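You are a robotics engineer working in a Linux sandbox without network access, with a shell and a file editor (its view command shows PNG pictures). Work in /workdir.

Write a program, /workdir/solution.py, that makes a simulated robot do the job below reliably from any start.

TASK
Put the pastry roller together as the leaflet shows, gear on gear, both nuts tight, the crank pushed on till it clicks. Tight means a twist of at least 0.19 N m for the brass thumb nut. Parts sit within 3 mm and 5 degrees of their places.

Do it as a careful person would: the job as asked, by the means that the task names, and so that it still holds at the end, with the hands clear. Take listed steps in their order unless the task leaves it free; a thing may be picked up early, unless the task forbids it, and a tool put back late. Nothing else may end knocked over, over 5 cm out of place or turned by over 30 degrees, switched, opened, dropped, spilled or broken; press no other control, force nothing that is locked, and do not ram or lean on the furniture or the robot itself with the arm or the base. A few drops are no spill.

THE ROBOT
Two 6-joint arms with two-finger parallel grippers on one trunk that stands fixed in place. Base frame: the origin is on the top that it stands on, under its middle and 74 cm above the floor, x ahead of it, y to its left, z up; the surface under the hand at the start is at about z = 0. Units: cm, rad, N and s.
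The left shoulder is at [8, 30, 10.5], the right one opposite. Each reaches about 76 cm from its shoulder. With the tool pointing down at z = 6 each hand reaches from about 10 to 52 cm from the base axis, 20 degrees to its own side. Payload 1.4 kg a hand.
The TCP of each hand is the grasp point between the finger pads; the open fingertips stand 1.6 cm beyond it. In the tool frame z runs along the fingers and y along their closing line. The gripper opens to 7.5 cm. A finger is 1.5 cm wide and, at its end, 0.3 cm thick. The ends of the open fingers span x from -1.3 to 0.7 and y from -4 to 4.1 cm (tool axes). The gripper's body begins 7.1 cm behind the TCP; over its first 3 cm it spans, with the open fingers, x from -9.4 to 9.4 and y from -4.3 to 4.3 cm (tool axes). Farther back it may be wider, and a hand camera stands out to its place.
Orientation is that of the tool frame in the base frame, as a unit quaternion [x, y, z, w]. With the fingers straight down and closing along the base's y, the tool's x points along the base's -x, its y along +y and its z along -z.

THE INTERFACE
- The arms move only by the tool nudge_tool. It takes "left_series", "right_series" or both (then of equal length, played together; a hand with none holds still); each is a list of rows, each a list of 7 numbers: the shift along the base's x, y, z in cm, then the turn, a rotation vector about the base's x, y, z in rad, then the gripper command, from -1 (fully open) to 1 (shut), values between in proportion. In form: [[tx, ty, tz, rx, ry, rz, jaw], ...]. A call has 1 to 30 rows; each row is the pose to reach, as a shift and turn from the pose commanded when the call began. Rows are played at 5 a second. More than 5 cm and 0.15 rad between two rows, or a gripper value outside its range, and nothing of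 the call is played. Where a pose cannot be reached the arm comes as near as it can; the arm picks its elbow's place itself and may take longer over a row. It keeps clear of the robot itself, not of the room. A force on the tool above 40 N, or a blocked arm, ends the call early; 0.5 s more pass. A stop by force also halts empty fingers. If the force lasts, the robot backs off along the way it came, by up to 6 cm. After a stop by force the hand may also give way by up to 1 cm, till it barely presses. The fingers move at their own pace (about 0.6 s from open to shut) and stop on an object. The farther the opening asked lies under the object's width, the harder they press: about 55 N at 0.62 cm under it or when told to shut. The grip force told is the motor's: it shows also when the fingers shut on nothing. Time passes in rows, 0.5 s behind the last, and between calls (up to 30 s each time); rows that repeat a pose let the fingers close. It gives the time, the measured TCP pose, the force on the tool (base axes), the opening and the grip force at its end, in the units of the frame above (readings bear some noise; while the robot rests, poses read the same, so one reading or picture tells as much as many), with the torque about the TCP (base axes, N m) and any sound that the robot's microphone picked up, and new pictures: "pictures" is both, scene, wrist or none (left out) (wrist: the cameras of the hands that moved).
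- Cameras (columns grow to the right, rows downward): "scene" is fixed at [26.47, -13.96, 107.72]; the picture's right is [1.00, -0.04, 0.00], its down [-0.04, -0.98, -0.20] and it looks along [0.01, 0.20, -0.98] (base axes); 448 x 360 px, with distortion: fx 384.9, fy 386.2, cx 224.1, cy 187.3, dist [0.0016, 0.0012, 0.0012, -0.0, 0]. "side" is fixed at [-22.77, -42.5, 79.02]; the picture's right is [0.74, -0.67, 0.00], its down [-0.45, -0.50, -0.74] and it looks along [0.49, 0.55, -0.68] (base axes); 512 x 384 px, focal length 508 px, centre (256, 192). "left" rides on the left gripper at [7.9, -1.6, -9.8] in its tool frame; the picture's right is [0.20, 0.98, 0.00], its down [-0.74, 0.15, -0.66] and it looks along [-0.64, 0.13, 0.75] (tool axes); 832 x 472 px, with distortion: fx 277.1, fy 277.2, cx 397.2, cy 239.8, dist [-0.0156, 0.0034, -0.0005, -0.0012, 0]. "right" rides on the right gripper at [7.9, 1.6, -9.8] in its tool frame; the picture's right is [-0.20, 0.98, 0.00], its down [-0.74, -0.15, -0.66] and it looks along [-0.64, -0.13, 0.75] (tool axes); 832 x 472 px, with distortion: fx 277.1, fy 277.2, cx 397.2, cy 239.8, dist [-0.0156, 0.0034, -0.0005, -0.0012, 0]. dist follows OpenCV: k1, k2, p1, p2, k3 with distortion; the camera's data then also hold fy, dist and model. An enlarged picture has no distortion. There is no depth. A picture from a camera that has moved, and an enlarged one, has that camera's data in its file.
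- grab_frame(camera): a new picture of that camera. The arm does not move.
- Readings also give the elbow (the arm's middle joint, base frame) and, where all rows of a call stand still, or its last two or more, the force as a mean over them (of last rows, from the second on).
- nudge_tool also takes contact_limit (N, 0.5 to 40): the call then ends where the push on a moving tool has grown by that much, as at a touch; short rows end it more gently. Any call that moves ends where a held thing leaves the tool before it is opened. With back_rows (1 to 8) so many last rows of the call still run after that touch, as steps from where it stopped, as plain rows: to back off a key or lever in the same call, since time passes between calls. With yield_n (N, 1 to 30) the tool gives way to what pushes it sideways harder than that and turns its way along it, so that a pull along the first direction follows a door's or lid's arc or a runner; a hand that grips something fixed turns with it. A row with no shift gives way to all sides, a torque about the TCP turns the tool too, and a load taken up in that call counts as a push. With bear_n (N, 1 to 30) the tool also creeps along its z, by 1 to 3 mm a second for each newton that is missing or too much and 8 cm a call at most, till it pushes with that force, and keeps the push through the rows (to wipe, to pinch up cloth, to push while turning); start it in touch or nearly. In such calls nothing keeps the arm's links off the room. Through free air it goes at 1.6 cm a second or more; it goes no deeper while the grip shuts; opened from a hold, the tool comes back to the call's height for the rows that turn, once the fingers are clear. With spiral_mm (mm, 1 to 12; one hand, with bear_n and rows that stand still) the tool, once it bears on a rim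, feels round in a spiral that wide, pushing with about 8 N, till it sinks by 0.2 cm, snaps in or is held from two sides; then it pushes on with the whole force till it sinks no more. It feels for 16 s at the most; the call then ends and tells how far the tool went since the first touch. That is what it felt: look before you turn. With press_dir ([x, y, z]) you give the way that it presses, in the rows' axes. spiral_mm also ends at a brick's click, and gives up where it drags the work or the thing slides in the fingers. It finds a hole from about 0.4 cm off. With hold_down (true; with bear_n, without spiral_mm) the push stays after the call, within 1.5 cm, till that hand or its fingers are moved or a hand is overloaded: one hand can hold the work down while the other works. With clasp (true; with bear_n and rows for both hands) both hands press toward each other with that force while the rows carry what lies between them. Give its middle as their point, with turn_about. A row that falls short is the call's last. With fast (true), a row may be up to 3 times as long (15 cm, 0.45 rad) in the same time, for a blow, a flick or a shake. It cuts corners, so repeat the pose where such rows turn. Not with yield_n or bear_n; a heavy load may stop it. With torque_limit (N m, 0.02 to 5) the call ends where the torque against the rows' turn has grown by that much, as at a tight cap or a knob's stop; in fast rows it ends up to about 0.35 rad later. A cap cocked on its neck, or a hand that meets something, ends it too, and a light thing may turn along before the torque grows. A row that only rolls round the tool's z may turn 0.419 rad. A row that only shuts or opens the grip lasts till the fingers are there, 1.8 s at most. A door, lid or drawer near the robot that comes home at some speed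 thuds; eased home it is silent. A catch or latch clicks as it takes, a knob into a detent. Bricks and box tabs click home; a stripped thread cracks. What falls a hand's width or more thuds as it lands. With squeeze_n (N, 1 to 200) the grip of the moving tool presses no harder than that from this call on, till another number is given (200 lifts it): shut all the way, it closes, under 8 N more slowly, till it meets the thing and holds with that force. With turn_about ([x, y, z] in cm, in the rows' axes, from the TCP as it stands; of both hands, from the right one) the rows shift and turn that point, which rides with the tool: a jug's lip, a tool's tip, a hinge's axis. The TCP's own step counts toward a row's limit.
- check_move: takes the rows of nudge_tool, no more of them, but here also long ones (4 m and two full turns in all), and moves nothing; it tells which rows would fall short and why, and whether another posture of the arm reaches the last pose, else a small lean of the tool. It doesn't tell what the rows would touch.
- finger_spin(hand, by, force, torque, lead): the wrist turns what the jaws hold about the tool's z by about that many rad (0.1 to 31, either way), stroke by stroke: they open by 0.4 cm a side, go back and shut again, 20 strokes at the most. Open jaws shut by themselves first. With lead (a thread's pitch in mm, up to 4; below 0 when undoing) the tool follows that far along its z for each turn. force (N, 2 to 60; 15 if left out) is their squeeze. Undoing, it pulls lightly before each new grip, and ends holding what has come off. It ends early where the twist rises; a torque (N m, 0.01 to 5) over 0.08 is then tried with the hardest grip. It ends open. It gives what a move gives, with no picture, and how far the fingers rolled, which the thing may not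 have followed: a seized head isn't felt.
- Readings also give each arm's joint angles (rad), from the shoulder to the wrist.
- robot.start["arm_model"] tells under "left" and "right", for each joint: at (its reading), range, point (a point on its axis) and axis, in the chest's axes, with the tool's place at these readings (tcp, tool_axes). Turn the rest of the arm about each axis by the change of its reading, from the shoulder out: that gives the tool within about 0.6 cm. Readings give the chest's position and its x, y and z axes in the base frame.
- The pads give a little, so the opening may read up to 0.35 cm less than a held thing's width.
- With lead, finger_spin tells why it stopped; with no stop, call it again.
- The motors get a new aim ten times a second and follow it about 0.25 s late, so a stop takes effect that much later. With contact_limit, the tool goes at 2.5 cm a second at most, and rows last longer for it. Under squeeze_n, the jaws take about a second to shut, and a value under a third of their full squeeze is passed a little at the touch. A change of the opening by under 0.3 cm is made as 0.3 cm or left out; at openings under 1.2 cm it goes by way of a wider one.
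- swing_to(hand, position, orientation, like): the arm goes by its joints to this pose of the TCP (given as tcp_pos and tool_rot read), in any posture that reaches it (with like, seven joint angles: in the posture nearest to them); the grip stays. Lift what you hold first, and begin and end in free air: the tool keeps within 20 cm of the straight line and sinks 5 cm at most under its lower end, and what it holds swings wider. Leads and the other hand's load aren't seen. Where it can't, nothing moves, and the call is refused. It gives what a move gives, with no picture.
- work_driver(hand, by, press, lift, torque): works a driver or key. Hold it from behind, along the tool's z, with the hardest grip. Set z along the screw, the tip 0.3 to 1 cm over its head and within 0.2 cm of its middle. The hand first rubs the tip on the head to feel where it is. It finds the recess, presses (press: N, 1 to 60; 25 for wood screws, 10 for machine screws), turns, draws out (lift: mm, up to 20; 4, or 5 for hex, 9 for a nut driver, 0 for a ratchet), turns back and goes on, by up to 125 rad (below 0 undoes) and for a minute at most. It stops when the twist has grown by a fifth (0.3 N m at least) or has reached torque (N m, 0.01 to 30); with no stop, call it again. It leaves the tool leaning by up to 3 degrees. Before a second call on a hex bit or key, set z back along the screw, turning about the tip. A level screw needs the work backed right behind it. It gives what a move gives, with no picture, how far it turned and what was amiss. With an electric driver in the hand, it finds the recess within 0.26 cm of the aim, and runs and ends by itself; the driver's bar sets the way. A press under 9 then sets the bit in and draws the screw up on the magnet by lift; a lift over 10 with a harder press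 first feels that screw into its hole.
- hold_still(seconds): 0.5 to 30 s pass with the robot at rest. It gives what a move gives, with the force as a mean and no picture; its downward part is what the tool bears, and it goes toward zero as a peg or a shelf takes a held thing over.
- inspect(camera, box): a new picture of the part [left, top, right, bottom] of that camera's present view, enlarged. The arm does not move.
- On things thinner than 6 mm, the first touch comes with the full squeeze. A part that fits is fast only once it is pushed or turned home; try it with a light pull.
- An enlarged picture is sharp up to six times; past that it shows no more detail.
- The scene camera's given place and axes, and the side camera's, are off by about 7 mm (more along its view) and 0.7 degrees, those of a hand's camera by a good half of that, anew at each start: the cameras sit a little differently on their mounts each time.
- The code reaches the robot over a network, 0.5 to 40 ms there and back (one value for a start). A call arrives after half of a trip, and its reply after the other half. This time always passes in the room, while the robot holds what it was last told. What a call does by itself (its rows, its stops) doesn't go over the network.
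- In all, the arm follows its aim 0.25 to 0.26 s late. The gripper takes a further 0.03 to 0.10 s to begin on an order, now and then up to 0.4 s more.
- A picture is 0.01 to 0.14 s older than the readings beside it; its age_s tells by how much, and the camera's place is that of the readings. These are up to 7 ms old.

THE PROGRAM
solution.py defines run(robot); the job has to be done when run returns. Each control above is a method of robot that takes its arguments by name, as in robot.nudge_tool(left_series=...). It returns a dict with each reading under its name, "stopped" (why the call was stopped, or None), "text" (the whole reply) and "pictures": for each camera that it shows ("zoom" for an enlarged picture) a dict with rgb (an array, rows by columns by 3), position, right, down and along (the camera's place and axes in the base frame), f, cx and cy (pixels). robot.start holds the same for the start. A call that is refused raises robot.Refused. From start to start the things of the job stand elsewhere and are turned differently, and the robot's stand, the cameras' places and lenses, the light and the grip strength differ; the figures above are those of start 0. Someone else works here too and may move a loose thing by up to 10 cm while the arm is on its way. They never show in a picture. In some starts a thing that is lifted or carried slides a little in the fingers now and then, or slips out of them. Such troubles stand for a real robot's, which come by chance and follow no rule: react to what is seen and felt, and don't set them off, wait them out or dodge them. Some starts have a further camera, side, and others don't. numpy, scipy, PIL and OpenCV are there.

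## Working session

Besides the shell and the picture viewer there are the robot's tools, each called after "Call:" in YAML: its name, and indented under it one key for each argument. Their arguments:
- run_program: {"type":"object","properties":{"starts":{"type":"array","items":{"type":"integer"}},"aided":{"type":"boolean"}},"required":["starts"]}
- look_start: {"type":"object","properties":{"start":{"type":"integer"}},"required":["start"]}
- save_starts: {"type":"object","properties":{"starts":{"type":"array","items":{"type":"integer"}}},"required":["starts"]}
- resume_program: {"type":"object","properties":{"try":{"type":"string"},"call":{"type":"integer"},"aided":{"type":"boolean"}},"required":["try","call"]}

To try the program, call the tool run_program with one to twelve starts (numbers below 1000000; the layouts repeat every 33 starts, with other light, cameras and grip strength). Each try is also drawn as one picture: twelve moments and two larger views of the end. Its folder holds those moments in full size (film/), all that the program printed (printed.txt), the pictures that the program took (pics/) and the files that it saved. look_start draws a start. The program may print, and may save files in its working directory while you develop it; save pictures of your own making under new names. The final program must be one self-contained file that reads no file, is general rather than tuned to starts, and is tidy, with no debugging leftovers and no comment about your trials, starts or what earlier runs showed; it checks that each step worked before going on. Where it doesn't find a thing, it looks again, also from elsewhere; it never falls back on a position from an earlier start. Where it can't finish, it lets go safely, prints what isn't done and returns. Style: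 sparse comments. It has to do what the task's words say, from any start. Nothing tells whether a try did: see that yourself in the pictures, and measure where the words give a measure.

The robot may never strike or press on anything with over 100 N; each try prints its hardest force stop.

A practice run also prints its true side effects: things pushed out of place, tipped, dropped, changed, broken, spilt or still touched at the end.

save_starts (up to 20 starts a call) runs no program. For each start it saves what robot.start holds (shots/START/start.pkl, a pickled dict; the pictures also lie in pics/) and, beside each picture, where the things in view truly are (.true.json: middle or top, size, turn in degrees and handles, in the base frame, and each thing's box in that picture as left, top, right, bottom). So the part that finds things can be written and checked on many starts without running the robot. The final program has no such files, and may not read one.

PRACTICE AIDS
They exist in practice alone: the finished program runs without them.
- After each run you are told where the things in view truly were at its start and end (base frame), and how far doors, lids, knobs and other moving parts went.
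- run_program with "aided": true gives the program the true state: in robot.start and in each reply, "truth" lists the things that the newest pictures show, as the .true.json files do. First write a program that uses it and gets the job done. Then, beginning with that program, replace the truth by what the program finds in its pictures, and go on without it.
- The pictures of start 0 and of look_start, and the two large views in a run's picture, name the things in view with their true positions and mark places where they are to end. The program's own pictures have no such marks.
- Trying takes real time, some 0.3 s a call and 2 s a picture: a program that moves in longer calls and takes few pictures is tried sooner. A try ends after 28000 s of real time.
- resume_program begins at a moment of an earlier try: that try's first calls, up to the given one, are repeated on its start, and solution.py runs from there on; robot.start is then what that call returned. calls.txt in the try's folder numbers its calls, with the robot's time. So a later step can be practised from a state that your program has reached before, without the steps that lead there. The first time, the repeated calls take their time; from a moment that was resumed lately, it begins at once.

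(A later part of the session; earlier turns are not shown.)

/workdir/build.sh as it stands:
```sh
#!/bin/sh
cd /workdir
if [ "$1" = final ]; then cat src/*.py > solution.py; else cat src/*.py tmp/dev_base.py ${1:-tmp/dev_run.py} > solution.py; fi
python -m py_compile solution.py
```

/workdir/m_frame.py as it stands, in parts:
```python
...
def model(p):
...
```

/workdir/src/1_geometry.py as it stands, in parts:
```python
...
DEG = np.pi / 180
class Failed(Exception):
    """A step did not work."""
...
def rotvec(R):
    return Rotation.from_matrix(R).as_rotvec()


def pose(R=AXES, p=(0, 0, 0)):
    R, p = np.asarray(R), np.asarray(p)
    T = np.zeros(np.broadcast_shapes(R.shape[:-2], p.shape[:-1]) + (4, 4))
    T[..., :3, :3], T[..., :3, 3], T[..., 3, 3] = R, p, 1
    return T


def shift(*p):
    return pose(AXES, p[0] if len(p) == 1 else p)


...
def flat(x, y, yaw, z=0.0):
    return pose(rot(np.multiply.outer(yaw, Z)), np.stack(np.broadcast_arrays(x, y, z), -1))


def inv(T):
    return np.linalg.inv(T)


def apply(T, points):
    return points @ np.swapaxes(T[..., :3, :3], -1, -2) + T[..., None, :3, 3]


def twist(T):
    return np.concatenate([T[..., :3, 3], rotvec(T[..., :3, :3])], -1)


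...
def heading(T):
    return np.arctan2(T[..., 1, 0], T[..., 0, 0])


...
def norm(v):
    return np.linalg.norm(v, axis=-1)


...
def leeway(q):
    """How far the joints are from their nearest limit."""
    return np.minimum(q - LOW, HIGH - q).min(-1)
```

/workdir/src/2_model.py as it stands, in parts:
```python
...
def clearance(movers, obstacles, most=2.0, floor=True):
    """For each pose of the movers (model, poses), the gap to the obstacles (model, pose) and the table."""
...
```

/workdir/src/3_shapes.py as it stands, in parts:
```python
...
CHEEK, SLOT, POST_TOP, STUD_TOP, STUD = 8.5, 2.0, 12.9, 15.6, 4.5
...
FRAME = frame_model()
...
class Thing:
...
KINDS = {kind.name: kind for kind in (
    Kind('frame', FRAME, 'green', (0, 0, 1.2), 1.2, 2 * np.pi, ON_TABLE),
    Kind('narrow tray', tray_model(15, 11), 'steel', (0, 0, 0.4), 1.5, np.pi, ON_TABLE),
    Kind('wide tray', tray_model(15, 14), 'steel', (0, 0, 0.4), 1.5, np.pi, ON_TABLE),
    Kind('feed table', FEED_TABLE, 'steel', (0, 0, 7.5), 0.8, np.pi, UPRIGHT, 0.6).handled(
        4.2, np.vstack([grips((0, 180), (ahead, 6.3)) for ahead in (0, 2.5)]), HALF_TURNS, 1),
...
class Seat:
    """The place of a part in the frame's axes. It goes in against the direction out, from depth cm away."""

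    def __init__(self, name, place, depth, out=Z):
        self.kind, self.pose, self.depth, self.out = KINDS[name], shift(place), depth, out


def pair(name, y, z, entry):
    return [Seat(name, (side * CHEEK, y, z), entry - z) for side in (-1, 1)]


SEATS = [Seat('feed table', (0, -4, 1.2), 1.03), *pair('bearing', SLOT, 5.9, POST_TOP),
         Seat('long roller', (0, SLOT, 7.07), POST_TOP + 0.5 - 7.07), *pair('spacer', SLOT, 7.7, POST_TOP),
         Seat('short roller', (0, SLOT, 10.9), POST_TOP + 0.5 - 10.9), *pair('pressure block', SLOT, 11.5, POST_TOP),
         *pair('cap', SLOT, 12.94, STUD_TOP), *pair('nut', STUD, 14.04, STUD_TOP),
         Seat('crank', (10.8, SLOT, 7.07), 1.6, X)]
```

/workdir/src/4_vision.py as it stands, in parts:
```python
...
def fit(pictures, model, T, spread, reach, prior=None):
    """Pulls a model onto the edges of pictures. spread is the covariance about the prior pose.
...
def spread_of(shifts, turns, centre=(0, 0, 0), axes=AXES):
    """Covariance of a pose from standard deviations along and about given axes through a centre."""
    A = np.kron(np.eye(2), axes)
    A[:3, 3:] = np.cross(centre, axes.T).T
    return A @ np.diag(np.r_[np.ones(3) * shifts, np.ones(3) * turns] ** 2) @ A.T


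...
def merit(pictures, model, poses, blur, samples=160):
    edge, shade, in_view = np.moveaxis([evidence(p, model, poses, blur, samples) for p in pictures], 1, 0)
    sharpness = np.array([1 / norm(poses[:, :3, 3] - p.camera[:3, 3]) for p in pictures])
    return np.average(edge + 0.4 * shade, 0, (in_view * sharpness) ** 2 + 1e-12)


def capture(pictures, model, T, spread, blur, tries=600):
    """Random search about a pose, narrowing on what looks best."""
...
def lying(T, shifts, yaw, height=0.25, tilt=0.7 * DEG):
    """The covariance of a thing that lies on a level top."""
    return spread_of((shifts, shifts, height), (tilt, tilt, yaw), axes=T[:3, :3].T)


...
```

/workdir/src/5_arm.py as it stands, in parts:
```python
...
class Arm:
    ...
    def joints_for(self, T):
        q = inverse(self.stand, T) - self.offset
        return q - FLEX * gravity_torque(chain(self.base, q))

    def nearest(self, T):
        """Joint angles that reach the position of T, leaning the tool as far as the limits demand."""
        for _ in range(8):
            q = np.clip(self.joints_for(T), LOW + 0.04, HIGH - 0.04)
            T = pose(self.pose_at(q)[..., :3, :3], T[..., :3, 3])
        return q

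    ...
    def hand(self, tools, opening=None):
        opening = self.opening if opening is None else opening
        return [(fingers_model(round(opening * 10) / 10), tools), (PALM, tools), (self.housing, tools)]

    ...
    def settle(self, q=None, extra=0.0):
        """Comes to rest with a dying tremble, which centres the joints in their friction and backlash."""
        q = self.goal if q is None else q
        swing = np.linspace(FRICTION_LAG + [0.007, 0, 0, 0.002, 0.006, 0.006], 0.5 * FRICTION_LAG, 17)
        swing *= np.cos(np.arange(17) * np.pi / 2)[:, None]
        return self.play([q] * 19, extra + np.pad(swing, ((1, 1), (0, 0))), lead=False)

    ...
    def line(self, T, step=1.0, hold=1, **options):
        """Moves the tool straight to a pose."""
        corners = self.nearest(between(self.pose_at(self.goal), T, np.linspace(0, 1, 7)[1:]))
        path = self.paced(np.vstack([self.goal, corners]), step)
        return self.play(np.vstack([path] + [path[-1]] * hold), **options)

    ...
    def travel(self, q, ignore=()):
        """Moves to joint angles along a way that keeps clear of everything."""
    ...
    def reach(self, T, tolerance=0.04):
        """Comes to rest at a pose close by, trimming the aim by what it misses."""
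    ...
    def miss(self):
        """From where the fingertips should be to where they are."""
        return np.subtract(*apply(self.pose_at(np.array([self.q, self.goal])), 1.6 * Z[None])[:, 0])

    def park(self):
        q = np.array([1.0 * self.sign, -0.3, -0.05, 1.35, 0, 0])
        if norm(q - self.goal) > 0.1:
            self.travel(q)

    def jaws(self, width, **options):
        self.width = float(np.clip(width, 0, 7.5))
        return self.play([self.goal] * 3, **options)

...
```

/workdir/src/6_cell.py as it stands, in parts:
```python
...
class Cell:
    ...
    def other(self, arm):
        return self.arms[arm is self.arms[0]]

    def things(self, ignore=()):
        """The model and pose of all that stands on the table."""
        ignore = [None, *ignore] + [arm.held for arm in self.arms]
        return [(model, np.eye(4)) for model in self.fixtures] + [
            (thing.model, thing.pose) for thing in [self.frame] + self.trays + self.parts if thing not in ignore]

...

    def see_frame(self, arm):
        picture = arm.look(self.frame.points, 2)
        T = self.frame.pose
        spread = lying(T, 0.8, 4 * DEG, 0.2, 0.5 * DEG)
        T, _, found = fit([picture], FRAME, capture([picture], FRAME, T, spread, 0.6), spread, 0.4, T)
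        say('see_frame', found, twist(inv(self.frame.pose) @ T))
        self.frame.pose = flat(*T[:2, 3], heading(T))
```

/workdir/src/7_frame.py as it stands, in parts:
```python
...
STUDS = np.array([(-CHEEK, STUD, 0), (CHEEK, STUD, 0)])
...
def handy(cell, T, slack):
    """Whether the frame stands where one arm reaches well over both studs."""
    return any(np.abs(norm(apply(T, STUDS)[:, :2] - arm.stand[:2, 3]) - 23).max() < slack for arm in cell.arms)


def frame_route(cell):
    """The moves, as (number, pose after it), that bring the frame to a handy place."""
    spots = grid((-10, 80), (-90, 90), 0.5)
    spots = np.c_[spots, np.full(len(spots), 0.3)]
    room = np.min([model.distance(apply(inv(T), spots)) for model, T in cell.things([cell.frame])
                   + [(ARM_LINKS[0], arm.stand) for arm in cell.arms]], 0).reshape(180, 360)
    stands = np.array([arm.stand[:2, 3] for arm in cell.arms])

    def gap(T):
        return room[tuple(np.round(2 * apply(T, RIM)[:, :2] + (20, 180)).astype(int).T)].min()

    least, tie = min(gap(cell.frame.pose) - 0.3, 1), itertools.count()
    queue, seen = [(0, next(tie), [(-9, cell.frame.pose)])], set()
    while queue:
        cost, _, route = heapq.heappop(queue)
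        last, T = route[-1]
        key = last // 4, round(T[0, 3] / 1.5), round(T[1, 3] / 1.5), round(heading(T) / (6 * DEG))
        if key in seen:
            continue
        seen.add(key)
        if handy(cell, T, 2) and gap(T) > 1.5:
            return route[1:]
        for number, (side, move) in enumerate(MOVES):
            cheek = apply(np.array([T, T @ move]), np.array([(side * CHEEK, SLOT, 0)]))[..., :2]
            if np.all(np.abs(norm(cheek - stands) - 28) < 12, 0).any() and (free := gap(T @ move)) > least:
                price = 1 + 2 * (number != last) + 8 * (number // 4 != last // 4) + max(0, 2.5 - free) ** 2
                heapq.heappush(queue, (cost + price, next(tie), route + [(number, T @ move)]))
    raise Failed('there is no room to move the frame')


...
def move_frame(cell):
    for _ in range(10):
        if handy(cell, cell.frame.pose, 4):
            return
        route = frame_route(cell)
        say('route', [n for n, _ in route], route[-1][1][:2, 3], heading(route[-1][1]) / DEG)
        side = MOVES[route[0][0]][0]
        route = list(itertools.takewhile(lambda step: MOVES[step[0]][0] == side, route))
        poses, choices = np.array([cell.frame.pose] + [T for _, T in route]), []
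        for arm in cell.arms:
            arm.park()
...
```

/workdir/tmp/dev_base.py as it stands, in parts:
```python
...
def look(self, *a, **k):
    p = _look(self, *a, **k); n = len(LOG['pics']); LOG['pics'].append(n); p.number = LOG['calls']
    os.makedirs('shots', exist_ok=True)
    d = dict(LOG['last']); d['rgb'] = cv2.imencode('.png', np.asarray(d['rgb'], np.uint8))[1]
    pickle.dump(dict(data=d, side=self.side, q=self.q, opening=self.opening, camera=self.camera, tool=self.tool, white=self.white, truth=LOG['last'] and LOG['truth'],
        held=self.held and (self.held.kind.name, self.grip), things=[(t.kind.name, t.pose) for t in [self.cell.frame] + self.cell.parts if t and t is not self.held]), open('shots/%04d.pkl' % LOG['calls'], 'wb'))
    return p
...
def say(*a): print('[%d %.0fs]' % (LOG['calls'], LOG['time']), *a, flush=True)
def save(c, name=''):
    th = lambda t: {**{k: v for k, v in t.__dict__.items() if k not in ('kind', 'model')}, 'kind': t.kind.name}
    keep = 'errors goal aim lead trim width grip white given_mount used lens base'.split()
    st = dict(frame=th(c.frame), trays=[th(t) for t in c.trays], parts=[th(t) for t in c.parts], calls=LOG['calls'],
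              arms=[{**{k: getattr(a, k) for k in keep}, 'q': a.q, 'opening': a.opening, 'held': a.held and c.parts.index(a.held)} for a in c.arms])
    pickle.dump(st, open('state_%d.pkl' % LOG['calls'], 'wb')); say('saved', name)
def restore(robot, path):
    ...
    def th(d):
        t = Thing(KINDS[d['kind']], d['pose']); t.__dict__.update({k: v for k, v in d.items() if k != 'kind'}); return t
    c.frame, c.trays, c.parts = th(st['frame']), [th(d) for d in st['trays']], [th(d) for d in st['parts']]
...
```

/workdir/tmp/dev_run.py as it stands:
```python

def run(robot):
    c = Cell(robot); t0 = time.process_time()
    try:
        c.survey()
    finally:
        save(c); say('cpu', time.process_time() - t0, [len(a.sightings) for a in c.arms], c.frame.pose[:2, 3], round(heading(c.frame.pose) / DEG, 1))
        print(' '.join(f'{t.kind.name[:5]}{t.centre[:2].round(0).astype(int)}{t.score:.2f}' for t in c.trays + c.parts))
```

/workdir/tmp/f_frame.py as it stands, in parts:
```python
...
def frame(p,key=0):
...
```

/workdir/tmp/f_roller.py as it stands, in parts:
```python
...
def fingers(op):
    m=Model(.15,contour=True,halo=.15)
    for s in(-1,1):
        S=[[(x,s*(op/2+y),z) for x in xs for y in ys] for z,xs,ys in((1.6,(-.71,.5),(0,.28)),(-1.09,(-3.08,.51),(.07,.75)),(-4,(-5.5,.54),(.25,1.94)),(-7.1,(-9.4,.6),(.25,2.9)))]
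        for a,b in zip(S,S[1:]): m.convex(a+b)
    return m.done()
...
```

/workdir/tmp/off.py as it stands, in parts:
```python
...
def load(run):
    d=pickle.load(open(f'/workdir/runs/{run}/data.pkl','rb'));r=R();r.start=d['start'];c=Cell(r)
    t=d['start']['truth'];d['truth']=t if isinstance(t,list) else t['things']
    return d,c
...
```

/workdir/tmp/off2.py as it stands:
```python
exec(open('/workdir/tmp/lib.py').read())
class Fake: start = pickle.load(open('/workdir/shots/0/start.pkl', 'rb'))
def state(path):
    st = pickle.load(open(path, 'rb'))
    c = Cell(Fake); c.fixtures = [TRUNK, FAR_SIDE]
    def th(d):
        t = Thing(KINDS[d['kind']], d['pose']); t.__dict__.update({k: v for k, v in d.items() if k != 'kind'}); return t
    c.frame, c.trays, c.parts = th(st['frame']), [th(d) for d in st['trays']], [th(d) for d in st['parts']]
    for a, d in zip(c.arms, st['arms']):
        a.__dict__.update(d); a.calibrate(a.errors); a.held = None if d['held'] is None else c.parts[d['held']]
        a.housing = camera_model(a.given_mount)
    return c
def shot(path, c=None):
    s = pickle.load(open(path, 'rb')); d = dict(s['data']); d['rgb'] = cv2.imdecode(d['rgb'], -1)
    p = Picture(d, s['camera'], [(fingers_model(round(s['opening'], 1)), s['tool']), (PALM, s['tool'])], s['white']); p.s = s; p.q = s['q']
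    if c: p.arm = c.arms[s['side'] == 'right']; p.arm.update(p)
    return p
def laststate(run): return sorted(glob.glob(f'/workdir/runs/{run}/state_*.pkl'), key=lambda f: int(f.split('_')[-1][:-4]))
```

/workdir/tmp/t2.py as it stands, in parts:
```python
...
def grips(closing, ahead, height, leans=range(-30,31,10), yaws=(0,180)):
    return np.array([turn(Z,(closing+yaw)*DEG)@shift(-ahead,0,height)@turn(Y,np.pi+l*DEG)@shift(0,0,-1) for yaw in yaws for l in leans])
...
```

```bash
cd /workdir && cat > tmp/lay.py <<'EOF'
import json
def layout(c,s):
    t=sum([json.load(open(f))['things'] for f in glob.glob(f'/workdir/shots/{s}/pics/*.true.json')],[])
    d={x['name']:x for x in t};P=lambda n,o=0:flat(*d[n]['centre'][:2],(d[n]['yaw']+o)*DEG)
    c.frame.pose=P('dough roller frame');dy=-30 if c.frame.pose[1,3]<-10 else 10 if s==6 else 0
    wide=P('cream tray',90) if 'cream tray' in d else P('long-axle roller')@shift(-1.3,.7,0) if 'long-axle roller' in d else flat(32,-19+dy,0)
    c.trays=[Thing(KINDS['wide tray'],wide),Thing(KINDS['narrow tray'],P('grey tray',90) if 'grey tray' in d else flat(34,37+dy,0))]
    return d,dy
EOF
cat > tmp/t4.py <<'EOF'
exec(open('/workdir/tmp/off2.py').read()); exec(open('/workdir/src/7_frame.py').read()); exec(open('/workdir/tmp/lay.py').read())
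c=state(laststate('013_start0')[-1]);c.parts=[]
for s in range(33):
    d,dy=layout(c,s)
    t0=time.time()
    try: r=frame_route(c)
    except Failed: print(s,'fail'); continue
    print(s,d['dough roller frame']['centre'][:2],d['dough roller frame']['yaw'],''.join(str(n) for n,_ in r),r and (r[-1][1][:2,3].round(),round(heading(r[-1][1])/DEG)),round(time.time()-t0,1))
EOF
OMP_NUM_THREADS=1 python tmp/t4.py
```

```text
0 [37.4, 11.5] -179.0 444777333337777773331133333 (array([26., 11.]), 49) 1.3
1 [36.3, 10.4] -46.0 22222221116666666 (array([25., 11.]), 38) 0.4
2 [28.1, 9.4] 47.0 33111 (array([22.,  8.]), 35) 0.1
3 [32.0, 10.5] 144.0 4333333333333300777 (array([22., 10.]), 48) 1.4
4 [25.6, 9.0] -123.0 22266666662222222226666666 (array([23., 11.]), 33) 1.4
5 [27.8, -20.5] -38.0 77777 (array([ 23., -24.]), -68) 0.1
6 [35.9, 18.8] 19.0 555666622 (array([30., 19.]), 55) 0.4
7 [30.1, -17.3] 153.0 33377 (array([ 30., -19.]), 123) 0.1
8 [36.8, 15.4] 10.0 11111111222 (array([22., 10.]), 28) 0.1
9 [31.4, 8.7] 141.0 4777333333333377 (array([24., 10.]), 51) 1.1
10 [37.5, 10.8] -2.0 11111111222111 (array([16.,  6.]), 16) 0.1
11 [34.9, 9.3] -59.0 222211122222666666 (array([23., 11.]), 31) 0.4
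12 [29.8, -17.5] 161.0 3333777 (array([ 30., -19.]), 119) 0.2
13 [35.5, 15.4] -5.0 2211111111222 (array([21.,  8.]), 25) 0.1
14 [36.2, 9.4] -73.0 222112222222266666665 (array([23., 10.]), 35) 0.4
15 [28.5, -19.0] -36.0 7777777 (array([ 22., -23.]), -78) 0.1
16 [34.7, 5.8] 15.0 333111111112221 (array([17.,  6.]), 15) 0.2
17 [36.4, 15.1] 9.0 11111111222 (array([22.,  9.]), 27) 0.1
18 [36.2, -20.1] 141.0 003333 (array([ 30., -20.]), 117) 0.1
19 [35.8, 12.3] -36.0 2222221111666665 (array([23., 10.]), 30) 0.4
20 [29.3, -19.1] -10.0 3777555577 (array([ 20., -18.]), -46) 0.5
21 [33.3, 9.5] 157.0 4477333333333333330777 (array([21., 10.]), 43) 1.3
22 [29.4, 7.3] 100.0 773333333 (array([25., 10.]), 46) 0.2
23 [35.9, 11.4] 68.0 1133333331111 (array([22.,  9.]), 26) 0.2
24 [29.4, 9.9] 179.0 033377777757773333333133 (array([25., 12.]), 53) 1.5
25 [37.1, 10.3] -113.0 222222222222212222266666 (array([20.,  8.]), 25) 0.9
26 [30.9, 10.8] 67.0 133331 (array([25., 10.]), 43) 0.1
27 [27.9, -19.5] -40.0 77557774 (array([ 22., -21.]), -70) 0.2
28 [27.5, 10.0] -139.0 6666661112222222222222222266666 (array([20.,  8.]), 29) 2.4
29 [29.0, -18.7] -40.0 221775557 (array([ 19., -18.]), -46) 0.6
30 [33.3, 8.7] 108.0 473333333133 (array([24., 12.]), 48) 0.4
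31 [31.4, 8.4] 96.0 33333333 (array([23., 11.]), 48) 0.1
32 [33.6, 12.7] 21.0 11111111 (array([19.,  7.]), 21) 0.1
```

```bash
cd /workdir && sed -i 's/- 23).max() < slack/- 26.5).max() < slack/; s/handy(cell, T, 2) and/handy(cell, T, 3) and/; s/handy(cell, cell.frame.pose, 4)/handy(cell, cell.frame.pose, 5)/' src/7_frame.py && OMP_NUM_THREADS=1 python tmp/t4.py | sed 's/array//' 
cat > tmp/x1.py <<'EOF'

def run(robot):
    c = restore(robot, '/workdir/runs/013_start0/state_89.pkl')
    try:
        move_frame(c)
    finally:
        save(c)
EOF
./build.sh tmp/x1.py
```

```text
0 [37.4, 11.5] -179.0 4444444446222 (([19., 13.]), -155) 0.3
1 [36.3, 10.4] -46.0 22222111111122222 (([20.,  4.]), 14) 0.2
2 [28.1, 9.4] 47.0  [] 0.1
3 [32.0, 10.5] 144.0 6666644444222222 (([19., 13.]), -150) 0.6
4 [25.6, 9.0] -123.0 777444777 (([17., 10.]), -159) 0.1
5 [27.8, -20.5] -38.0 77 (([ 26., -22.]), -50) 0.1
6 [35.9, 18.8] 19.0 6661122 (([33., 18.]), 49) 0.3
7 [30.1, -17.3] 153.0 3337775 (([ 32., -20.]), 117) 0.2
8 [36.8, 15.4] 10.0 11111122220 (([28., 10.]), 34) 0.2
9 [31.4, 8.7] 141.0 666644444222222 (([19., 14.]), -159) 0.4
10 [37.5, 10.8] -2.0 11111112222 (([24.,  7.]), 22) 0.1
11 [34.9, 9.3] -59.0 222211112222222111 (([17.,  3.]), 7) 0.2
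12 [29.8, -17.5] 161.0 33337777 (([ 31., -19.]), 113) 0.3
13 [35.5, 15.4] -5.0 11112222221 (([27.,  9.]), 31) 0.1
14 [36.2, 9.4] -73.0 2221122222222266666 (([25.,  8.]), 29) 0.5
15 [28.5, -19.0] -36.0 777 (([ 26., -21.]), -54) 0.2
16 [34.7, 5.8] 15.0 116666 (([29.,  9.]), 39) 0.1
17 [36.4, 15.1] 9.0 111112222 (([28.,  9.]), 33) 0.1
18 [36.2, -20.1] 141.0 0337 (([ 34., -20.]), 123) 0.1
19 [35.8, 12.3] -36.0 22222211266666 (([28., 10.]), 36) 0.5
20 [29.3, -19.1] -10.0 1113311 (([ 20., -14.]), -22) 0.1
21 [33.3, 9.5] 157.0 66644444442222 (([18., 12.]), -161) 0.4
22 [29.4, 7.3] 100.0 7733333 (([26.,  9.]), 58) 0.2
23 [35.9, 11.4] 68.0 1133331 (([29.,  9.]), 44) 0.1
24 [29.4, 9.9] 179.0 00000222 (([19., 13.]), -163) 0.1
25 [37.1, 10.3] -113.0 22222227777777777 (([19., 13.]), -131) 0.2
26 [30.9, 10.8] 67.0 3 (([30., 11.]), 61) 0.1
27 [27.9, -19.5] -40.0 775 (([ 25., -19.]), -52) 0.1
28 [27.5, 10.0] -139.0 77774444 (([18., 11.]), -163) 0.1
29 [29.0, -18.7] -40.0 7775 (([ 25., -19.]), -58) 0.1
30 [33.3, 8.7] 108.0 7743333133 (([28., 11.]), 60) 0.2
31 [31.4, 8.4] 96.0 733333 (([27., 10.]), 60) 0.2
32 [33.6, 12.7] 21.0 11112 (([27.,  9.]), 27) 0.1
```

Call:
resume_program:
  try: "013_start0"
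  call: 89

```text
start 0: the program ran to its end; ended at 396 s after 54 calls; force stops 0; side effects: none; picture: runs/016_start0/film.png
truly, at the start (base frame, cm): dough roller frame middle [37.4, 11.5, 7.8], turned -179.0 degrees; brass bearing middle [24.0, 43.4, 1.3], turned -90.0 degrees; brass bearing middle [30.8, 43.4, 1.3], turned -90.0 degrees; spacer block middle [24.0, 37.0, 2.3], turned -90.0 degrees; spacer block middle [30.8, 37.0, 2.3], turned -90.0 degrees; pressure block middle [24.0, 30.6, 1.1], turned -90.0 degrees; pressure block middle [30.8, 30.6, 1.1], turned -90.0 degrees; long-axle roller middle [30.3, -18.1, 2.3], turned 172.0 degrees; short-axle roller middle [23.5, -15.9, 2.3], turned 171.0 degrees; feed table middle [41.5, -14.1, 4.2], turned -98.0 degrees; cheek cap middle [41.5, 43.6, 1.0], turned -90.0 degrees; cheek cap middle [41.5, 37.8, 1.0], turned -90.0 degrees; crank middle [38.8, -26.9, 1.5], turned -8.0 degrees; brass thumb nut middle [38.0, 31.0, 1.2], turned -90.0 degrees; brass thumb nut middle [44.5, 31.0, 1.2], turned -90.0 degrees; grey tray middle [34.5, 37.0, 0.6], turned -90.0 degrees
truly, at the end (base frame, cm): dough roller frame middle [17.8, 11.7, 7.8], turned -163.0 degrees; brass bearing middle [24.0, 43.4, 1.3], turned -90.0 degrees; brass bearing middle [30.8, 43.4, 1.3], turned -90.0 degrees; spacer block middle [24.0, 37.0, 2.3], turned -90.0 degrees; spacer block middle [30.8, 37.0, 2.3], turned -90.0 degrees; pressure block middle [24.0, 30.6, 1.1], turned -90.0 degrees; pressure block middle [30.8, 30.6, 1.1], turned -90.0 degrees; long-axle roller middle [30.3, -18.1, 2.3], turned 172.0 degrees; short-axle roller middle [23.5, -15.9, 2.3], turned 171.0 degrees; feed table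 middle [41.5, -14.1, 4.2], turned -98.0 degrees; cheek cap middle [41.5, 43.6, 1.0], turned -90.0 degrees; cheek cap middle [41.5, 37.8, 1.0], turned -90.0 degrees; crank middle [38.8, -26.9, 1.5], turned -8.0 degrees; brass thumb nut middle [38.0, 31.0, 1.2], turned -90.0 degrees; brass thumb nut middle [44.5, 31.0, 1.2], turned -90.0 degrees; yellow t-shirt middle [21.2, -50.0, 2.2], its own corners (two of the hem, then the upper outer ends) [[16.1, -52.3, 0.3], [21.6, -49.4, 0.2], [24.4, -56.2, 0.1], [16.8, -38.5, 0.2]], the middle of its top edge [25.7, -46.5, 0.2], 22% lying open
 -3.2, -9.1] 6.78
[107 322s] walk [-15.11   0.11  12.  ] [0.49 0.14 0.46] [-0.32 -2.36  0.97] [15.1, -5.8, -17.7] 6.78
[108 323s] walk [0. 0. 0.] [-0.08  0.29  0.01] [ 0.46  0.13 -0.59] [-4.0, 2.9, -3.7] 6.78
[109 325s] walk [0. 0. 0.] [-0.    0.03 -0.  ] [ 0.11  0.12 -0.12] [0.9, 2.0, 0.1] 6.78
[113 333s] see_frame 0.5826733108007012 [-0.48 -0.03 -0.04  0.    0.    0.  ]
[113 333s] frame [25.82 11.21] -178.95515332546995
[113 333s] route [2, 2, 2, 0, 0, 0, 0] [17.68 11.83] -160.95515332546995
[114 338s] frame grip left 8 7 [-8.3  2.   9.6] [ 1. -0. -0.]
[117 347s] see_frame 0.5446000584956375 [ 0.03  0.11 -0.07  0.   -0.   -0.01]
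[121 360s] down [ 0.1  -0.08  0.06]
[123 363s] walk [ 0.  0. 12.] [ 0.12 -0.12  0.42] [ 0.12 -0.35 -0.11] [-4.1, 3.0, -17.3] 6.78
[124 364s] walk [ 0.21  1.99 12.  ] [-0.3   0.76  0.44] [0.15 0.12 2.37] [2.8, -6.2, -9.5] 6.78
[125 366s] walk [-0.18  2.98 12.  ] [-0.96  0.63  0.47] [0.11 1.05 1.57] [7.3, -7.6, -9.9] 6.78
[126 367s] walk [-1.42  3.8  12.  ] [-0.95  0.25  0.46] [-0.02  1.26  0.64] [5.1, -3.8, -12.1] 6.78
[127 369s] walk [-2.66  4.12 12.  ] [-1.31  0.23  0.44] [-0.34  1.8   0.83] [16.5, -7.8, -8.1] 6.78
[128 370s] walk [-4.36  4.42 12.  ] [-1.22 -0.1   0.46] [-0.53  1.66 -0.21] [4.7, -3.1, -13.7] 6.78
[129 372s] walk [-5.95  4.28 12.  ] [-1.12 -0.08  0.49] [-0.53  1.66 -0.09] [9.3, -4.5, -12.8] 6.78
[130 373s] walk [-7.41  4.18 12.  ] [-0.98 -0.07  0.47] [-0.47  1.33 -0.2 ] [8.6, -2.7, -12.7] 6.78
[131 375s] walk [-6.79 -1.7  12.  ] [-2.61 -0.26  0.09] [-0.77  4.45  0.55] [20.3, -0.7, -7.3] 6.78
[132 376s] walk [-10.19  -2.04  12.  ] [-1.86 -0.25  0.11] [-1.01  3.28  0.57] [16.7, 1.0, -9.1] 6.78
[133 378s] walk [-12.6   -2.37  12.  ] [-1.66 -0.22  0.14] [-0.97  3.06  0.58] [18.9, 0.7, -8.8] 6.78
[134 380s] walk [-14.76  -2.65  12.  ] [-0.56  0.    0.39] [-0.25  1.    0.95] [13.3, 2.9, -11.3] 6.78
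[135 381s] walk [-15.49  -2.65  12.  ] [-0.72 -0.01  0.34] [-0.39  0.72  1.68] [19.4, 3.6, -9.3] 6.78
[136 383s] walk [-16.43  -2.66  12.  ] [-0.23 -0.07  0.28] [-0.06 -0.03  2.03] [16.8, 2.1, -10.4] 6.78
[137 384s] walk [-16.73  -2.75  12.  ] [0.6  0.11 0.27] [ 0.38 -1.9   1.82] [13.2, 6.2, -12.8] 6.78
[138 386s] walk [0. 0. 0.] [-0.55  0.04 -0.13] [ 0.19  0.95 -0.36] [-1.9, -0.3, -3.0] 6.78
[139 387s] walk [0. 0. 0.] [-0.05  0.   -0.13] [-0.   -0.   -0.11] [-0.7, 0.5, 0.2] 6.78
[143 396s] see_frame 0.5050374782242222 [-0.41  0.05 -0.18  0.   -0.    0.01]
[143 396s] frame [18.09 11.99] -161.91869907643118
[143 396s] saved
```

```bash
cd /workdir && cat > tmp/t5.py <<'EOF'
exec(open('/workdir/tmp/off2.py').read())
c=state(laststate('016_start0')[-1]);L,R=c.arms
F=np.eye(4);placed=[(FRAME,F)]
for s in SEATS:
    k=s.kind;print(k.name,s.pose[:3,3])
    G=k.grips if k.name!='nut' else k.grips[::4]
    if s.pose[0,3]>=0 or k.name in('pressure block',):
      for rel in (0,.6):
        T=s.pose@shift(s.out*rel)@G
        print('   rel',rel,clearance(L.hand(T,k.width+.7),placed).round(1))
    placed.append((k.model,s.pose))
for k in KINDS.values():
    if hasattr(k,'grips') and k.name!='nut': print(k.name,clearance(L.hand(k.rests[0]@shift(0,0,-.4)@k.grips,k.width+1.5),[]).round(1))
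EOF
OMP_NUM_THREADS=1 python tmp/t5.py
```

```text
feed table [ 0.  -4.   1.2]
   rel 0 [ 2.   2.   1.8  0.6 -0.5 -0.9 -0.8  1.8  1.9  1.6  0.5 -0.6 -0.8 -0.9  0.7  1.8  2.   1.4  0.1 -0.6 -0.7  0.7  1.8  2.   1.4  0.1 -0.5 -0.7]
   rel 0.6 [ 2.   2.   2.   0.8 -0.6 -1.1 -0.9  1.9  2.   2.   0.8 -0.6 -1.  -0.8  0.8  2.   2.   1.8  0.2 -0.4 -0.7  0.8  1.9  2.   1.8  0.2 -0.5 -0.7]
bearing [-8.5  2.   5.9]
bearing [8.5 2.  5.9]
   rel 0 [ 0.9  0.5  0.3 -0.4 -0.8 -0.8  0.1 -0.3 -0.6 -0.5  0.6  0.5  0.  -0.5]
   rel 0.6 [ 0.9  0.9  0.9  0.2 -0.3 -0.5 -0.1  0.3 -0.  -0.   0.6  0.9  0.4 -0.3]
long roller [0.   2.   7.07]
   rel 0 [ 0.6  0.6 -0.7 -0.8 -1.   0.6  0.7 -0.7 -0.8 -1.   0.6  0.7  0.7  0.  -0.7  0.6  0.7  0.6  0.  -0.7]
   rel 0.6 [ 0.8  0.9 -0.1 -0.5 -1.   0.8  0.8 -0.1 -0.5 -1.1  0.8  0.9  0.9  0.1 -0.7  0.8  0.9  0.9  0.1 -0.7]
spacer [-8.5  2.   7.7]
spacer [8.5 2.  7.7]
   rel 0 [0.4 0.5 0.5 0.5 0.4 0.3 0.2 0.4 0.5 0.5 0.5 0.4 0.3 0.2]
   rel 0.6 [0.8 0.9 0.9 0.9 0.9 0.9 0.8 0.8 0.9 0.9 0.9 0.9 0.9 0.8]
short roller [ 0.   2.  10.9]
   rel 0 [ 1.3  1.3  1.3  0.3 -0.4  1.3  1.3  1.3  0.3 -0.4  1.1  1.2  1.3  1.  -0.5  1.1  1.3  1.3  1.  -0.5]
   rel 0.6 [ 1.5  1.6  1.7  0.6 -0.4  1.4  1.6  1.7  0.6 -0.4  1.6  1.6  1.7  1.5 -0.1  1.5  1.5  1.7  1.5 -0.1]
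pressure block [-8.5  2.  11.5]
   rel 0 [-0.4 -0.4 -0.3 -0.3 -0.3 -0.4 -0.5 -0.4 -0.4 -0.3 -0.3 -0.3 -0.4 -0.5]
   rel 0.6 [-0.1 -0.   0.   0.  -0.  -0.1 -0.2 -0.1 -0.   0.   0.  -0.  -0.1 -0.2]
pressure block [ 8.5  2.  11.5]
   rel 0 [-0.4 -0.4 -0.3 -0.3 -0.3 -0.4 -0.5 -0.4 -0.4 -0.3 -0.3 -0.3 -0.4 -0.5]
   rel 0.6 [-0.   0.   0.1  0.1  0.  -0.1 -0.1 -0.   0.   0.1  0.1  0.  -0.1 -0.1]
cap [-8.5   2.   12.94]
cap [ 8.5   2.   12.94]
   rel 0 [0.2 0.2 0.3 0.3 0.2 0.1 0.1 0.2 0.3 0.3 0.3 0.2 0.1 0.1]
   rel 0.6 [0.6 0.7 0.8 0.9 0.8 0.7 0.7 0.6 0.7 0.8 0.9 0.8 0.7 0.6]
nut [-8.5   4.5  14.04]
nut [ 8.5   4.5  14.04]
   rel 0 [0.3 0.4 0.3 0.3 0.4 0.2 0.4 0.7 0.3]
   rel 0.6 [0.8 1.  0.8 0.8 1.  0.8 0.9 1.  0.8]
crank [10.8   2.    7.07]
   rel 0 [ -0.4   0.6   1.    1.3   2.    2.    2.    2.    0.8  -0.6  -0.5  -1.   -1.   -1.  -15.  -15.3 -14.9 -13.9 -13.4 -12.3 -10.6 -15.  -15.3 -14.9 -13.9 -13.4 -12.3 -10.6]
   rel 0.6 [ -0.4   0.5   0.9   1.    2.    2.    2.    2.    1.2  -0.3  -0.3  -0.9  -1.   -1.  -15.  -15.3 -14.9 -13.9 -13.4 -12.3 -10.6 -15.  -15.3 -14.9 -13.9 -13.4 -12.3 -10.6]
feed table [2. 2. 2. 2. 2. 2. 2. 2. 2. 2. 2. 2. 2. 2. 2. 2. 2. 2. 2. 2. 2. 2. 2. 2. 2. 2. 2. 2.]
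bearing [0.4 0.4 0.4 0.5 0.4 0.3 0.2 0.4 0.4 0.4 0.5 0.4 0.3 0.2]
long roller [0.8 0.8 0.8 0.7 0.6 0.8 0.8 0.8 0.7 0.6 0.8 0.8 0.8 0.7 0.6 0.8 0.8 0.8 0.7 0.6]
spacer [1.6 1.6 1.6 1.7 1.6 1.5 1.4 1.6 1.6 1.6 1.7 1.6 1.5 1.4]
short roller [0.8 0.8 0.8 0.7 0.6 0.8 0.8 0.8 0.7 0.6 0.8 0.8 0.8 0.7 0.6 0.8 0.8 0.8 0.7 0.6]
pressure block [0.5 0.6 0.6 0.6 0.5 0.4 0.4 0.5 0.6 0.6 0.6 0.5 0.4 0.4]
cap [0.2 0.3 0.3 0.3 0.2 0.1 0.1 0.2 0.3 0.3 0.3 0.2 0.1 0.1]
crank [  0.4   0.4   0.4   0.5   0.4   0.3   0.2   0.4   0.4   0.4   0.5   0.4   0.3   0.2 -20.9 -21.3 -20.9 -19.9 -19.4 -18.3 -16.5 -20.9 -21.3 -20.9 -19.9 -19.4 -18.3 -16.5]
```

```bash
cd /workdir && python - <<'EOF'
s=open('src/7_frame.py').read()
s=s.replace('''    """Whether the frame stands where one arm reaches well over both studs."""
    return any(np.abs(norm(apply(T, STUDS)[:, :2] - arm.stand[:2, 3]) - 26.5).max() < slack for arm in cell.arms)
''','''    """Whether the frame stands where one arm reaches well over both studs, with room for the crank."""
    crank = apply(T, np.array([(17, SLOT, 0)]))[0]
    return norm(crank) > 18 - slack and crank[0] < 38 + slack and any(
        np.abs(norm(apply(T, STUDS)[:, :2] - arm.stand[:2, 3]) - 26.5).max() < slack for arm in cell.arms)
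''')
open('src/7_frame.py','w').write(s)
s=open('src/3_shapes.py').read()
s=s.replace('''    """The place of a part in the frame's axes. It goes in against the direction out, from depth cm away."""

    def __init__(self, name, place, depth, out=Z):
        self.kind, self.pose, self.depth, self.out = KINDS[name], shift(place), depth, out


def pair(name, y, z, entry):
    return [Seat(name, (side * CHEEK, y, z), entry - z) for side in (-1, 1)]
''','''    """A part's place in the frame's axes. It enters depth cm out, and the fingers fit in as far as release cm out."""

    def __init__(self, name, place, depth, release=0.0, out=Z):
        self.kind, self.pose, self.depth, self.release, self.out = KINDS[name], shift(place), depth, release, out


def pair(name, y, z, entry, release=0.0):
    return [Seat(name, (side * CHEEK, y, z), entry - z, release) for side in (-1, 1)]
''').replace("pair('bearing', SLOT, 5.9, POST_TOP)","pair('bearing', SLOT, 5.9, POST_TOP, 0.5)").replace("11.5, POST_TOP)","11.5, POST_TOP, 0.8)").replace("7.07), 1.6, X)","7.07), 1.6, out=X)")
open('src/3_shapes.py','w').write(s)
s=open('src/6_cell.py').read()
s=s[:s.index("    def see_frame(self, arm):")]+'''    def place_frame(self, T):
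        self.frame.pose = T
        for part in self.parts:
            if part.seat is not None:
                part.pose = T @ part.seat

    def see_frame(self, arm):
        picture = arm.look(self.frame.points, 2)
        T = self.frame.pose
        spread = lying(T, 0.8, 4 * DEG, 0.2, 0.5 * DEG)
        T, _, found = fit([picture], FRAME, capture([picture], FRAME, T, spread, 0.6), spread, 0.4, T)
        say('see_frame', found, twist(inv(self.frame.pose) @ T))
        self.place_frame(flat(*T[:2, 3], heading(T)))
'''
open('src/6_cell.py','w').write(s)
EOF
cat > src/8_parts.py <<'EOF'


# ---------------------------------------------------------- handling parts

def ease(arm, part, tools, away, spare):
    """How freely the hand, open by spare cm, gets to each tool pose from a shift away; -inf where it can't."""
    shape, tools = tools.shape[:-2], tools.reshape(-1, 4, 4)
    _, firsts, copies = np.unique(tools.round(2) + 0.0, axis=0, return_index=True, return_inverse=True)
    q = arm.joints_for(shift(np.outer((0, 0.5, 1), away))[:, None] @ tools[firsts])
    slack, gaps = leeway(q).min(0), np.ones(len(firsts))
    for postures in q:
        good = (slack > 0.07) & (gaps > 0.08)
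        if good.any():
            gaps[good] = np.minimum(gaps[good], arm.gaps(postures[good], part.kind.width + spare, [part], False, 0.7))
    scores = 2 * np.minimum(slack, 0.25) + 0.5 * np.minimum(gaps, 0.6) + 0.5 * np.abs(tools[firsts, 2, 2])
    return np.where((slack > 0.07) & (gaps > 0.08), scores, -np.inf)[copies].reshape(shape)


def seat_ease(cell, arm, part, seat):
    """By twin and grip."""
    tools = cell.frame.pose @ seat.pose @ shift(seat.release * seat.out) @ part.kind.twins[:, None] @ part.kind.grips
    return ease(arm, part, tools, cell.frame.pose[:3, :3] @ seat.out * (seat.depth - seat.release + 0.5), 0.7)


def best_hold(cell, part, seat):
    """The arm, grip and twin that take a part straight to its seat."""
    choices = []
    for arm in cell.arms:
        taking = ease(arm, part, part.pose @ part.kind.grips, 4 * Z, 1.5)
        if np.isfinite(taking).any():
            scores = taking + seat_ease(cell, arm, part, seat)
            twin, grip = np.unravel_index(scores.argmax(), scores.shape)
            choices.append((scores.max(), arm, part.kind.grips[grip], part.kind.twins[twin]))
    return max(choices, key=lambda choice: choice[0], default=(-np.inf,))


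def see_lying(cell, arm, part):
    picture = arm.look(part.points, 1.5)
    picture.blockers = cell.things([part])
    spread = lying(part.pose, 0.4, 0.5 / part.model.radius, 0.08, 0.4 * DEG)
    T, _, found = fit([picture], part.model, capture([picture], part.model, part.pose, spread, 0.3), spread, 0.2, part.pose)
    say('see_lying', part.kind.name, round(found, 2), merit([picture], part.model, T[None], 0.2), twist(inv(part.pose) @ T))
    part.pose = T


def see_held(cell, arm, picture, slide, swing):
    """Finds how the part sits in the fingers."""
    part, T = arm.held, arm.tool @ arm.grip
    picture.blockers = cell.things()
    M = inv(arm.grip)
    spread = spread_of((slide, 0.05, slide), (0.8 * DEG, swing, 0.8 * DEG), M[:3, 3] + M[:3, 2], M[:3, :3])
    T, _, found = fit([picture], part.model, T, spread, 1.5 * slide)
    say('see_held', round(found, 2), twist(inv(arm.tool @ arm.grip) @ T) * [1, 1, 1, 57, 57, 57])
    arm.grip, part.pose = inv(arm.tool) @ T, T


def pick(cell, arm, part, grip):
    cell.other(arm).park()
    arm.width = min(7.5, part.kind.width + 1.5)
    arm.travel(arm.nearest(shift(0, 0, 4) @ part.pose @ grip))
    arm.settle()
    see_lying(cell, arm, part)
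    arm.line(shift(0, 0, 0.3) @ part.pose @ grip)
    arm.reach(part.pose @ grip, 0.1)
    say('at part', arm.miss())
    arm.jaws(0)
    say('gripped', arm.opening, arm.miss())
    arm.held, arm.grip = part, inv(arm.tool) @ part.pose
    arm.grip[1, 3] -= (arm.grip @ grip)[1, 3]
    see_held(cell, arm, arm.look(part.points, 0.8), 0.15, 2 * DEG)
    arm.line(shift(0, 0, 5) @ arm.tool)


def see_seat(cell, arm, seat, rough):
    """Measures the held part and the frame about its seat in one picture."""
    part, F = arm.held, cell.frame.pose
    part.pose = arm.tool @ arm.grip
    entry = F @ seat.pose @ shift(seat.out * (seat.depth - 1))
    picture = arm.look(np.vstack([part.points, apply(entry, part.model.points)]), 6 if rough else 1.5)
    see_held(cell, arm, picture, 0.1 if rough else 0.04, DEG)
    picture.blockers = cell.things([cell.frame]) + [(part.model, part.pose)]
    size = 0.4 if rough else 0.08
    spread = spread_of((size, size, 0.1), (0.25 * DEG, 0.25 * DEG, 4 * size * DEG), seat.pose[:3, 3] + seat.out * seat.depth)
    T, _, found = fit([picture], FRAME, F, spread, 1.5 * size)
    say('see_frame', round(found, 2), twist(inv(F @ seat.pose) @ T @ seat.pose) * [1, 1, 1, 57, 57, 57])
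    cell.place_frame(T)


def insert(cell, arm, seat, twin):
    def tool(out):
        return cell.frame.pose @ seat.pose @ shift(out * seat.out) @ twin @ inv(arm.grip)

    def offset():
        return twist(inv(cell.frame.pose @ seat.pose) @ arm.tool @ arm.grip @ inv(twin))

    part = arm.held
    arm.travel(arm.nearest(tool(seat.depth + (3.4 if part.kind.width == 2.7 else 1.5))))
    arm.settle()
    see_seat(cell, arm, seat, True)
    for attempt in range(6):
        arm.reach(tool(seat.depth + 0.35))
        see_seat(cell, arm, seat, False)
        arm.reach(tool(seat.depth + 0.25))
        say('before', offset() * [1, 1, 1, 57, 57, 57], arm.trim * 1000)
        arm.line(tool(seat.depth - 0.5), 0.25)
        say('after', offset() * [1, 1, 1, 57, 57, 57])
        if offset()[:3] @ seat.out > seat.depth - 0.25:
            arm.settle()
            say('trembled', offset() * [1, 1, 1, 57, 57, 57])
        if offset()[:3] @ seat.out < seat.depth - 0.25:
            break
        see_seat(cell, arm, seat, False)
        say('stuck', offset() * [1, 1, 1, 57, 57, 57])
    else:
        raise Failed(f'the {part.kind.name} did not go in')
    arm.line(tool(seat.release - 0.1), 0.6)
    arm.settle()
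    say('seated', offset() * [1, 1, 1, 57, 57, 57], arm.reading['force'])
    above = tool(seat.depth + 2)
    arm.held, part.seat = None, seat.pose @ twin
    cell.place_frame(cell.frame.pose)
    arm.jaws(part.kind.width + 0.7)
    arm.line(above)
    arm.settle()
    picture = arm.look(part.points, 2)


def mount(cell, seat):
    for arm in cell.arms:
        if not arm.held and arm.tool[2, 3] < 99 and False:
            arm.park()
    part = next(part for part in cell.parts if part.kind is seat.kind and part.seat is None)
    score, *hold = best_hold(cell, part, seat)
    if score == -np.inf:
        raise Failed('no hold')
    arm, grip, twin = hold
    say('MOUNT', part.kind.name, arm.side, round(score, 2), grip[:3, 3], grip[:3, 2], rotvec(twin[:3, :3]) / DEG)
    pick(cell, arm, part, grip)
    insert(cell, arm, seat, twin)
EOF
cat > tmp/x1.py <<'EOF'

def run(robot):
    c = restore(robot, '/workdir/runs/016_start0/state_143.pkl')
    try:
        move_frame(c); save(c)
        for seat in SEATS[:3]:
            for a in c.arms: a.park()
            mount(c, seat); save(c)
    finally:
        save(c)
EOF
sed -i "s/t.__dict__.update({k: v for k, v in d.items() if k != 'kind'}); return t/t.__dict__.update({k: v for k, v in d.items() if k != 'kind'}); return t/" tmp/dev_base.py
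./build.sh tmp/x1.py; OMP_NUM_THREADS=1 python tmp/t4.py | sed 's/array//' | awk '{printf "%s; ", $0}'
```

```text
0 [37.4, 11.5] -179.0 44477733333033033377777774 (([30., 11.]), 61) 1.2; 1 [36.3, 10.4] -46.0 22222111111122222 (([20.,  4.]), 14) 0.2; 2 [28.1, 9.4] 47.0  [] 0.1; 3 [32.0, 10.5] 144.0 43333333333337777 (([22.,  6.]), 48) 1.3; 4 [25.6, 9.0] -123.0 666661122222222266666622222 (([26.,  8.]), 27) 1.6; 5 [27.8, -20.5] -38.0 77 (([ 26., -22.]), -50) 0.1; 6 [35.9, 18.8] 19.0 56666222 (([34., 20.]), 61) 0.4; 7 [30.1, -17.3] 153.0 3337775 (([ 32., -20.]), 117) 0.3; 8 [36.8, 15.4] 10.0 1111222266 (([29., 12.]), 46) 0.2; 9 [31.4, 8.7] 141.0 477733333333777 (([27.,  9.]), 57) 1.1; 10 [37.5, 10.8] -2.0 11111112222 (([24.,  7.]), 22) 0.1; 11 [34.9, 9.3] -59.0 222211112222222111 (([17.,  3.]), 7) 0.2; 12 [29.8, -17.5] 161.0 33337777 (([ 31., -19.]), 113) 0.3; 13 [35.5, 15.4] -5.0 11112222221 (([27.,  9.]), 31) 0.1; 14 [36.2, 9.4] -73.0 2221122222222266666 (([25.,  8.]), 29) 0.4; 15 [28.5, -19.0] -36.0 777 (([ 26., -21.]), -54) 0.1; 16 [34.7, 5.8] 15.0 116666 (([29.,  9.]), 39) 0.1; 17 [36.4, 15.1] 9.0 11111112222 (([24.,  9.]), 33) 0.1; 18 [36.2, -20.1] 141.0 0337 (([ 34., -20.]), 123) 0.1; 19 [35.8, 12.3] -36.0 22222211266666 (([28., 10.]), 36) 0.5; 20 [29.3, -19.1] -10.0 1113311 (([ 20., -14.]), -22) 0.1; 21 [33.3, 9.5] 157.0 44773333333330077777 (([27., 11.]), 61) 1.1; 22 [29.4, 7.3] 100.0 7733333 (([26.,  9.]), 58) 0.2; 23 [35.9, 11.4] 68.0 1133331 (([29.,  9.]), 44) 0.1; 24 [29.4, 9.9] 179.0 7773333300333377777774 (([29., 11.]), 65) 1.3; 25 [37.1, 10.3] -113.0 22222222222221222222666 (([20.,  5.]), 19) 1.0; 26 [30.9, 10.8] 67.0 3 (([30., 11.]), 61) 0.1; 27 [27.9, -19.5] -40.0 775 (([ 25., -19.]), -52) 0.1; 28 [27.5, 10.0] -139.0 77777773333333333377777777744 (([30.,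 10.]), 59) 2.4; 29 [29.0, -18.7] -40.0 7775 (([ 25., -19.]), -58) 0.1; 30 [33.3, 8.7] 108.0 7743333133 (([28., 11.]), 60) 0.3; 31 [31.4, 8.4] 96.0 733333 (([27., 10.]), 60) 0.2; 32 [33.6, 12.7] 21.0 11112 (([27.,  9.]), 27) 0.1; 
```

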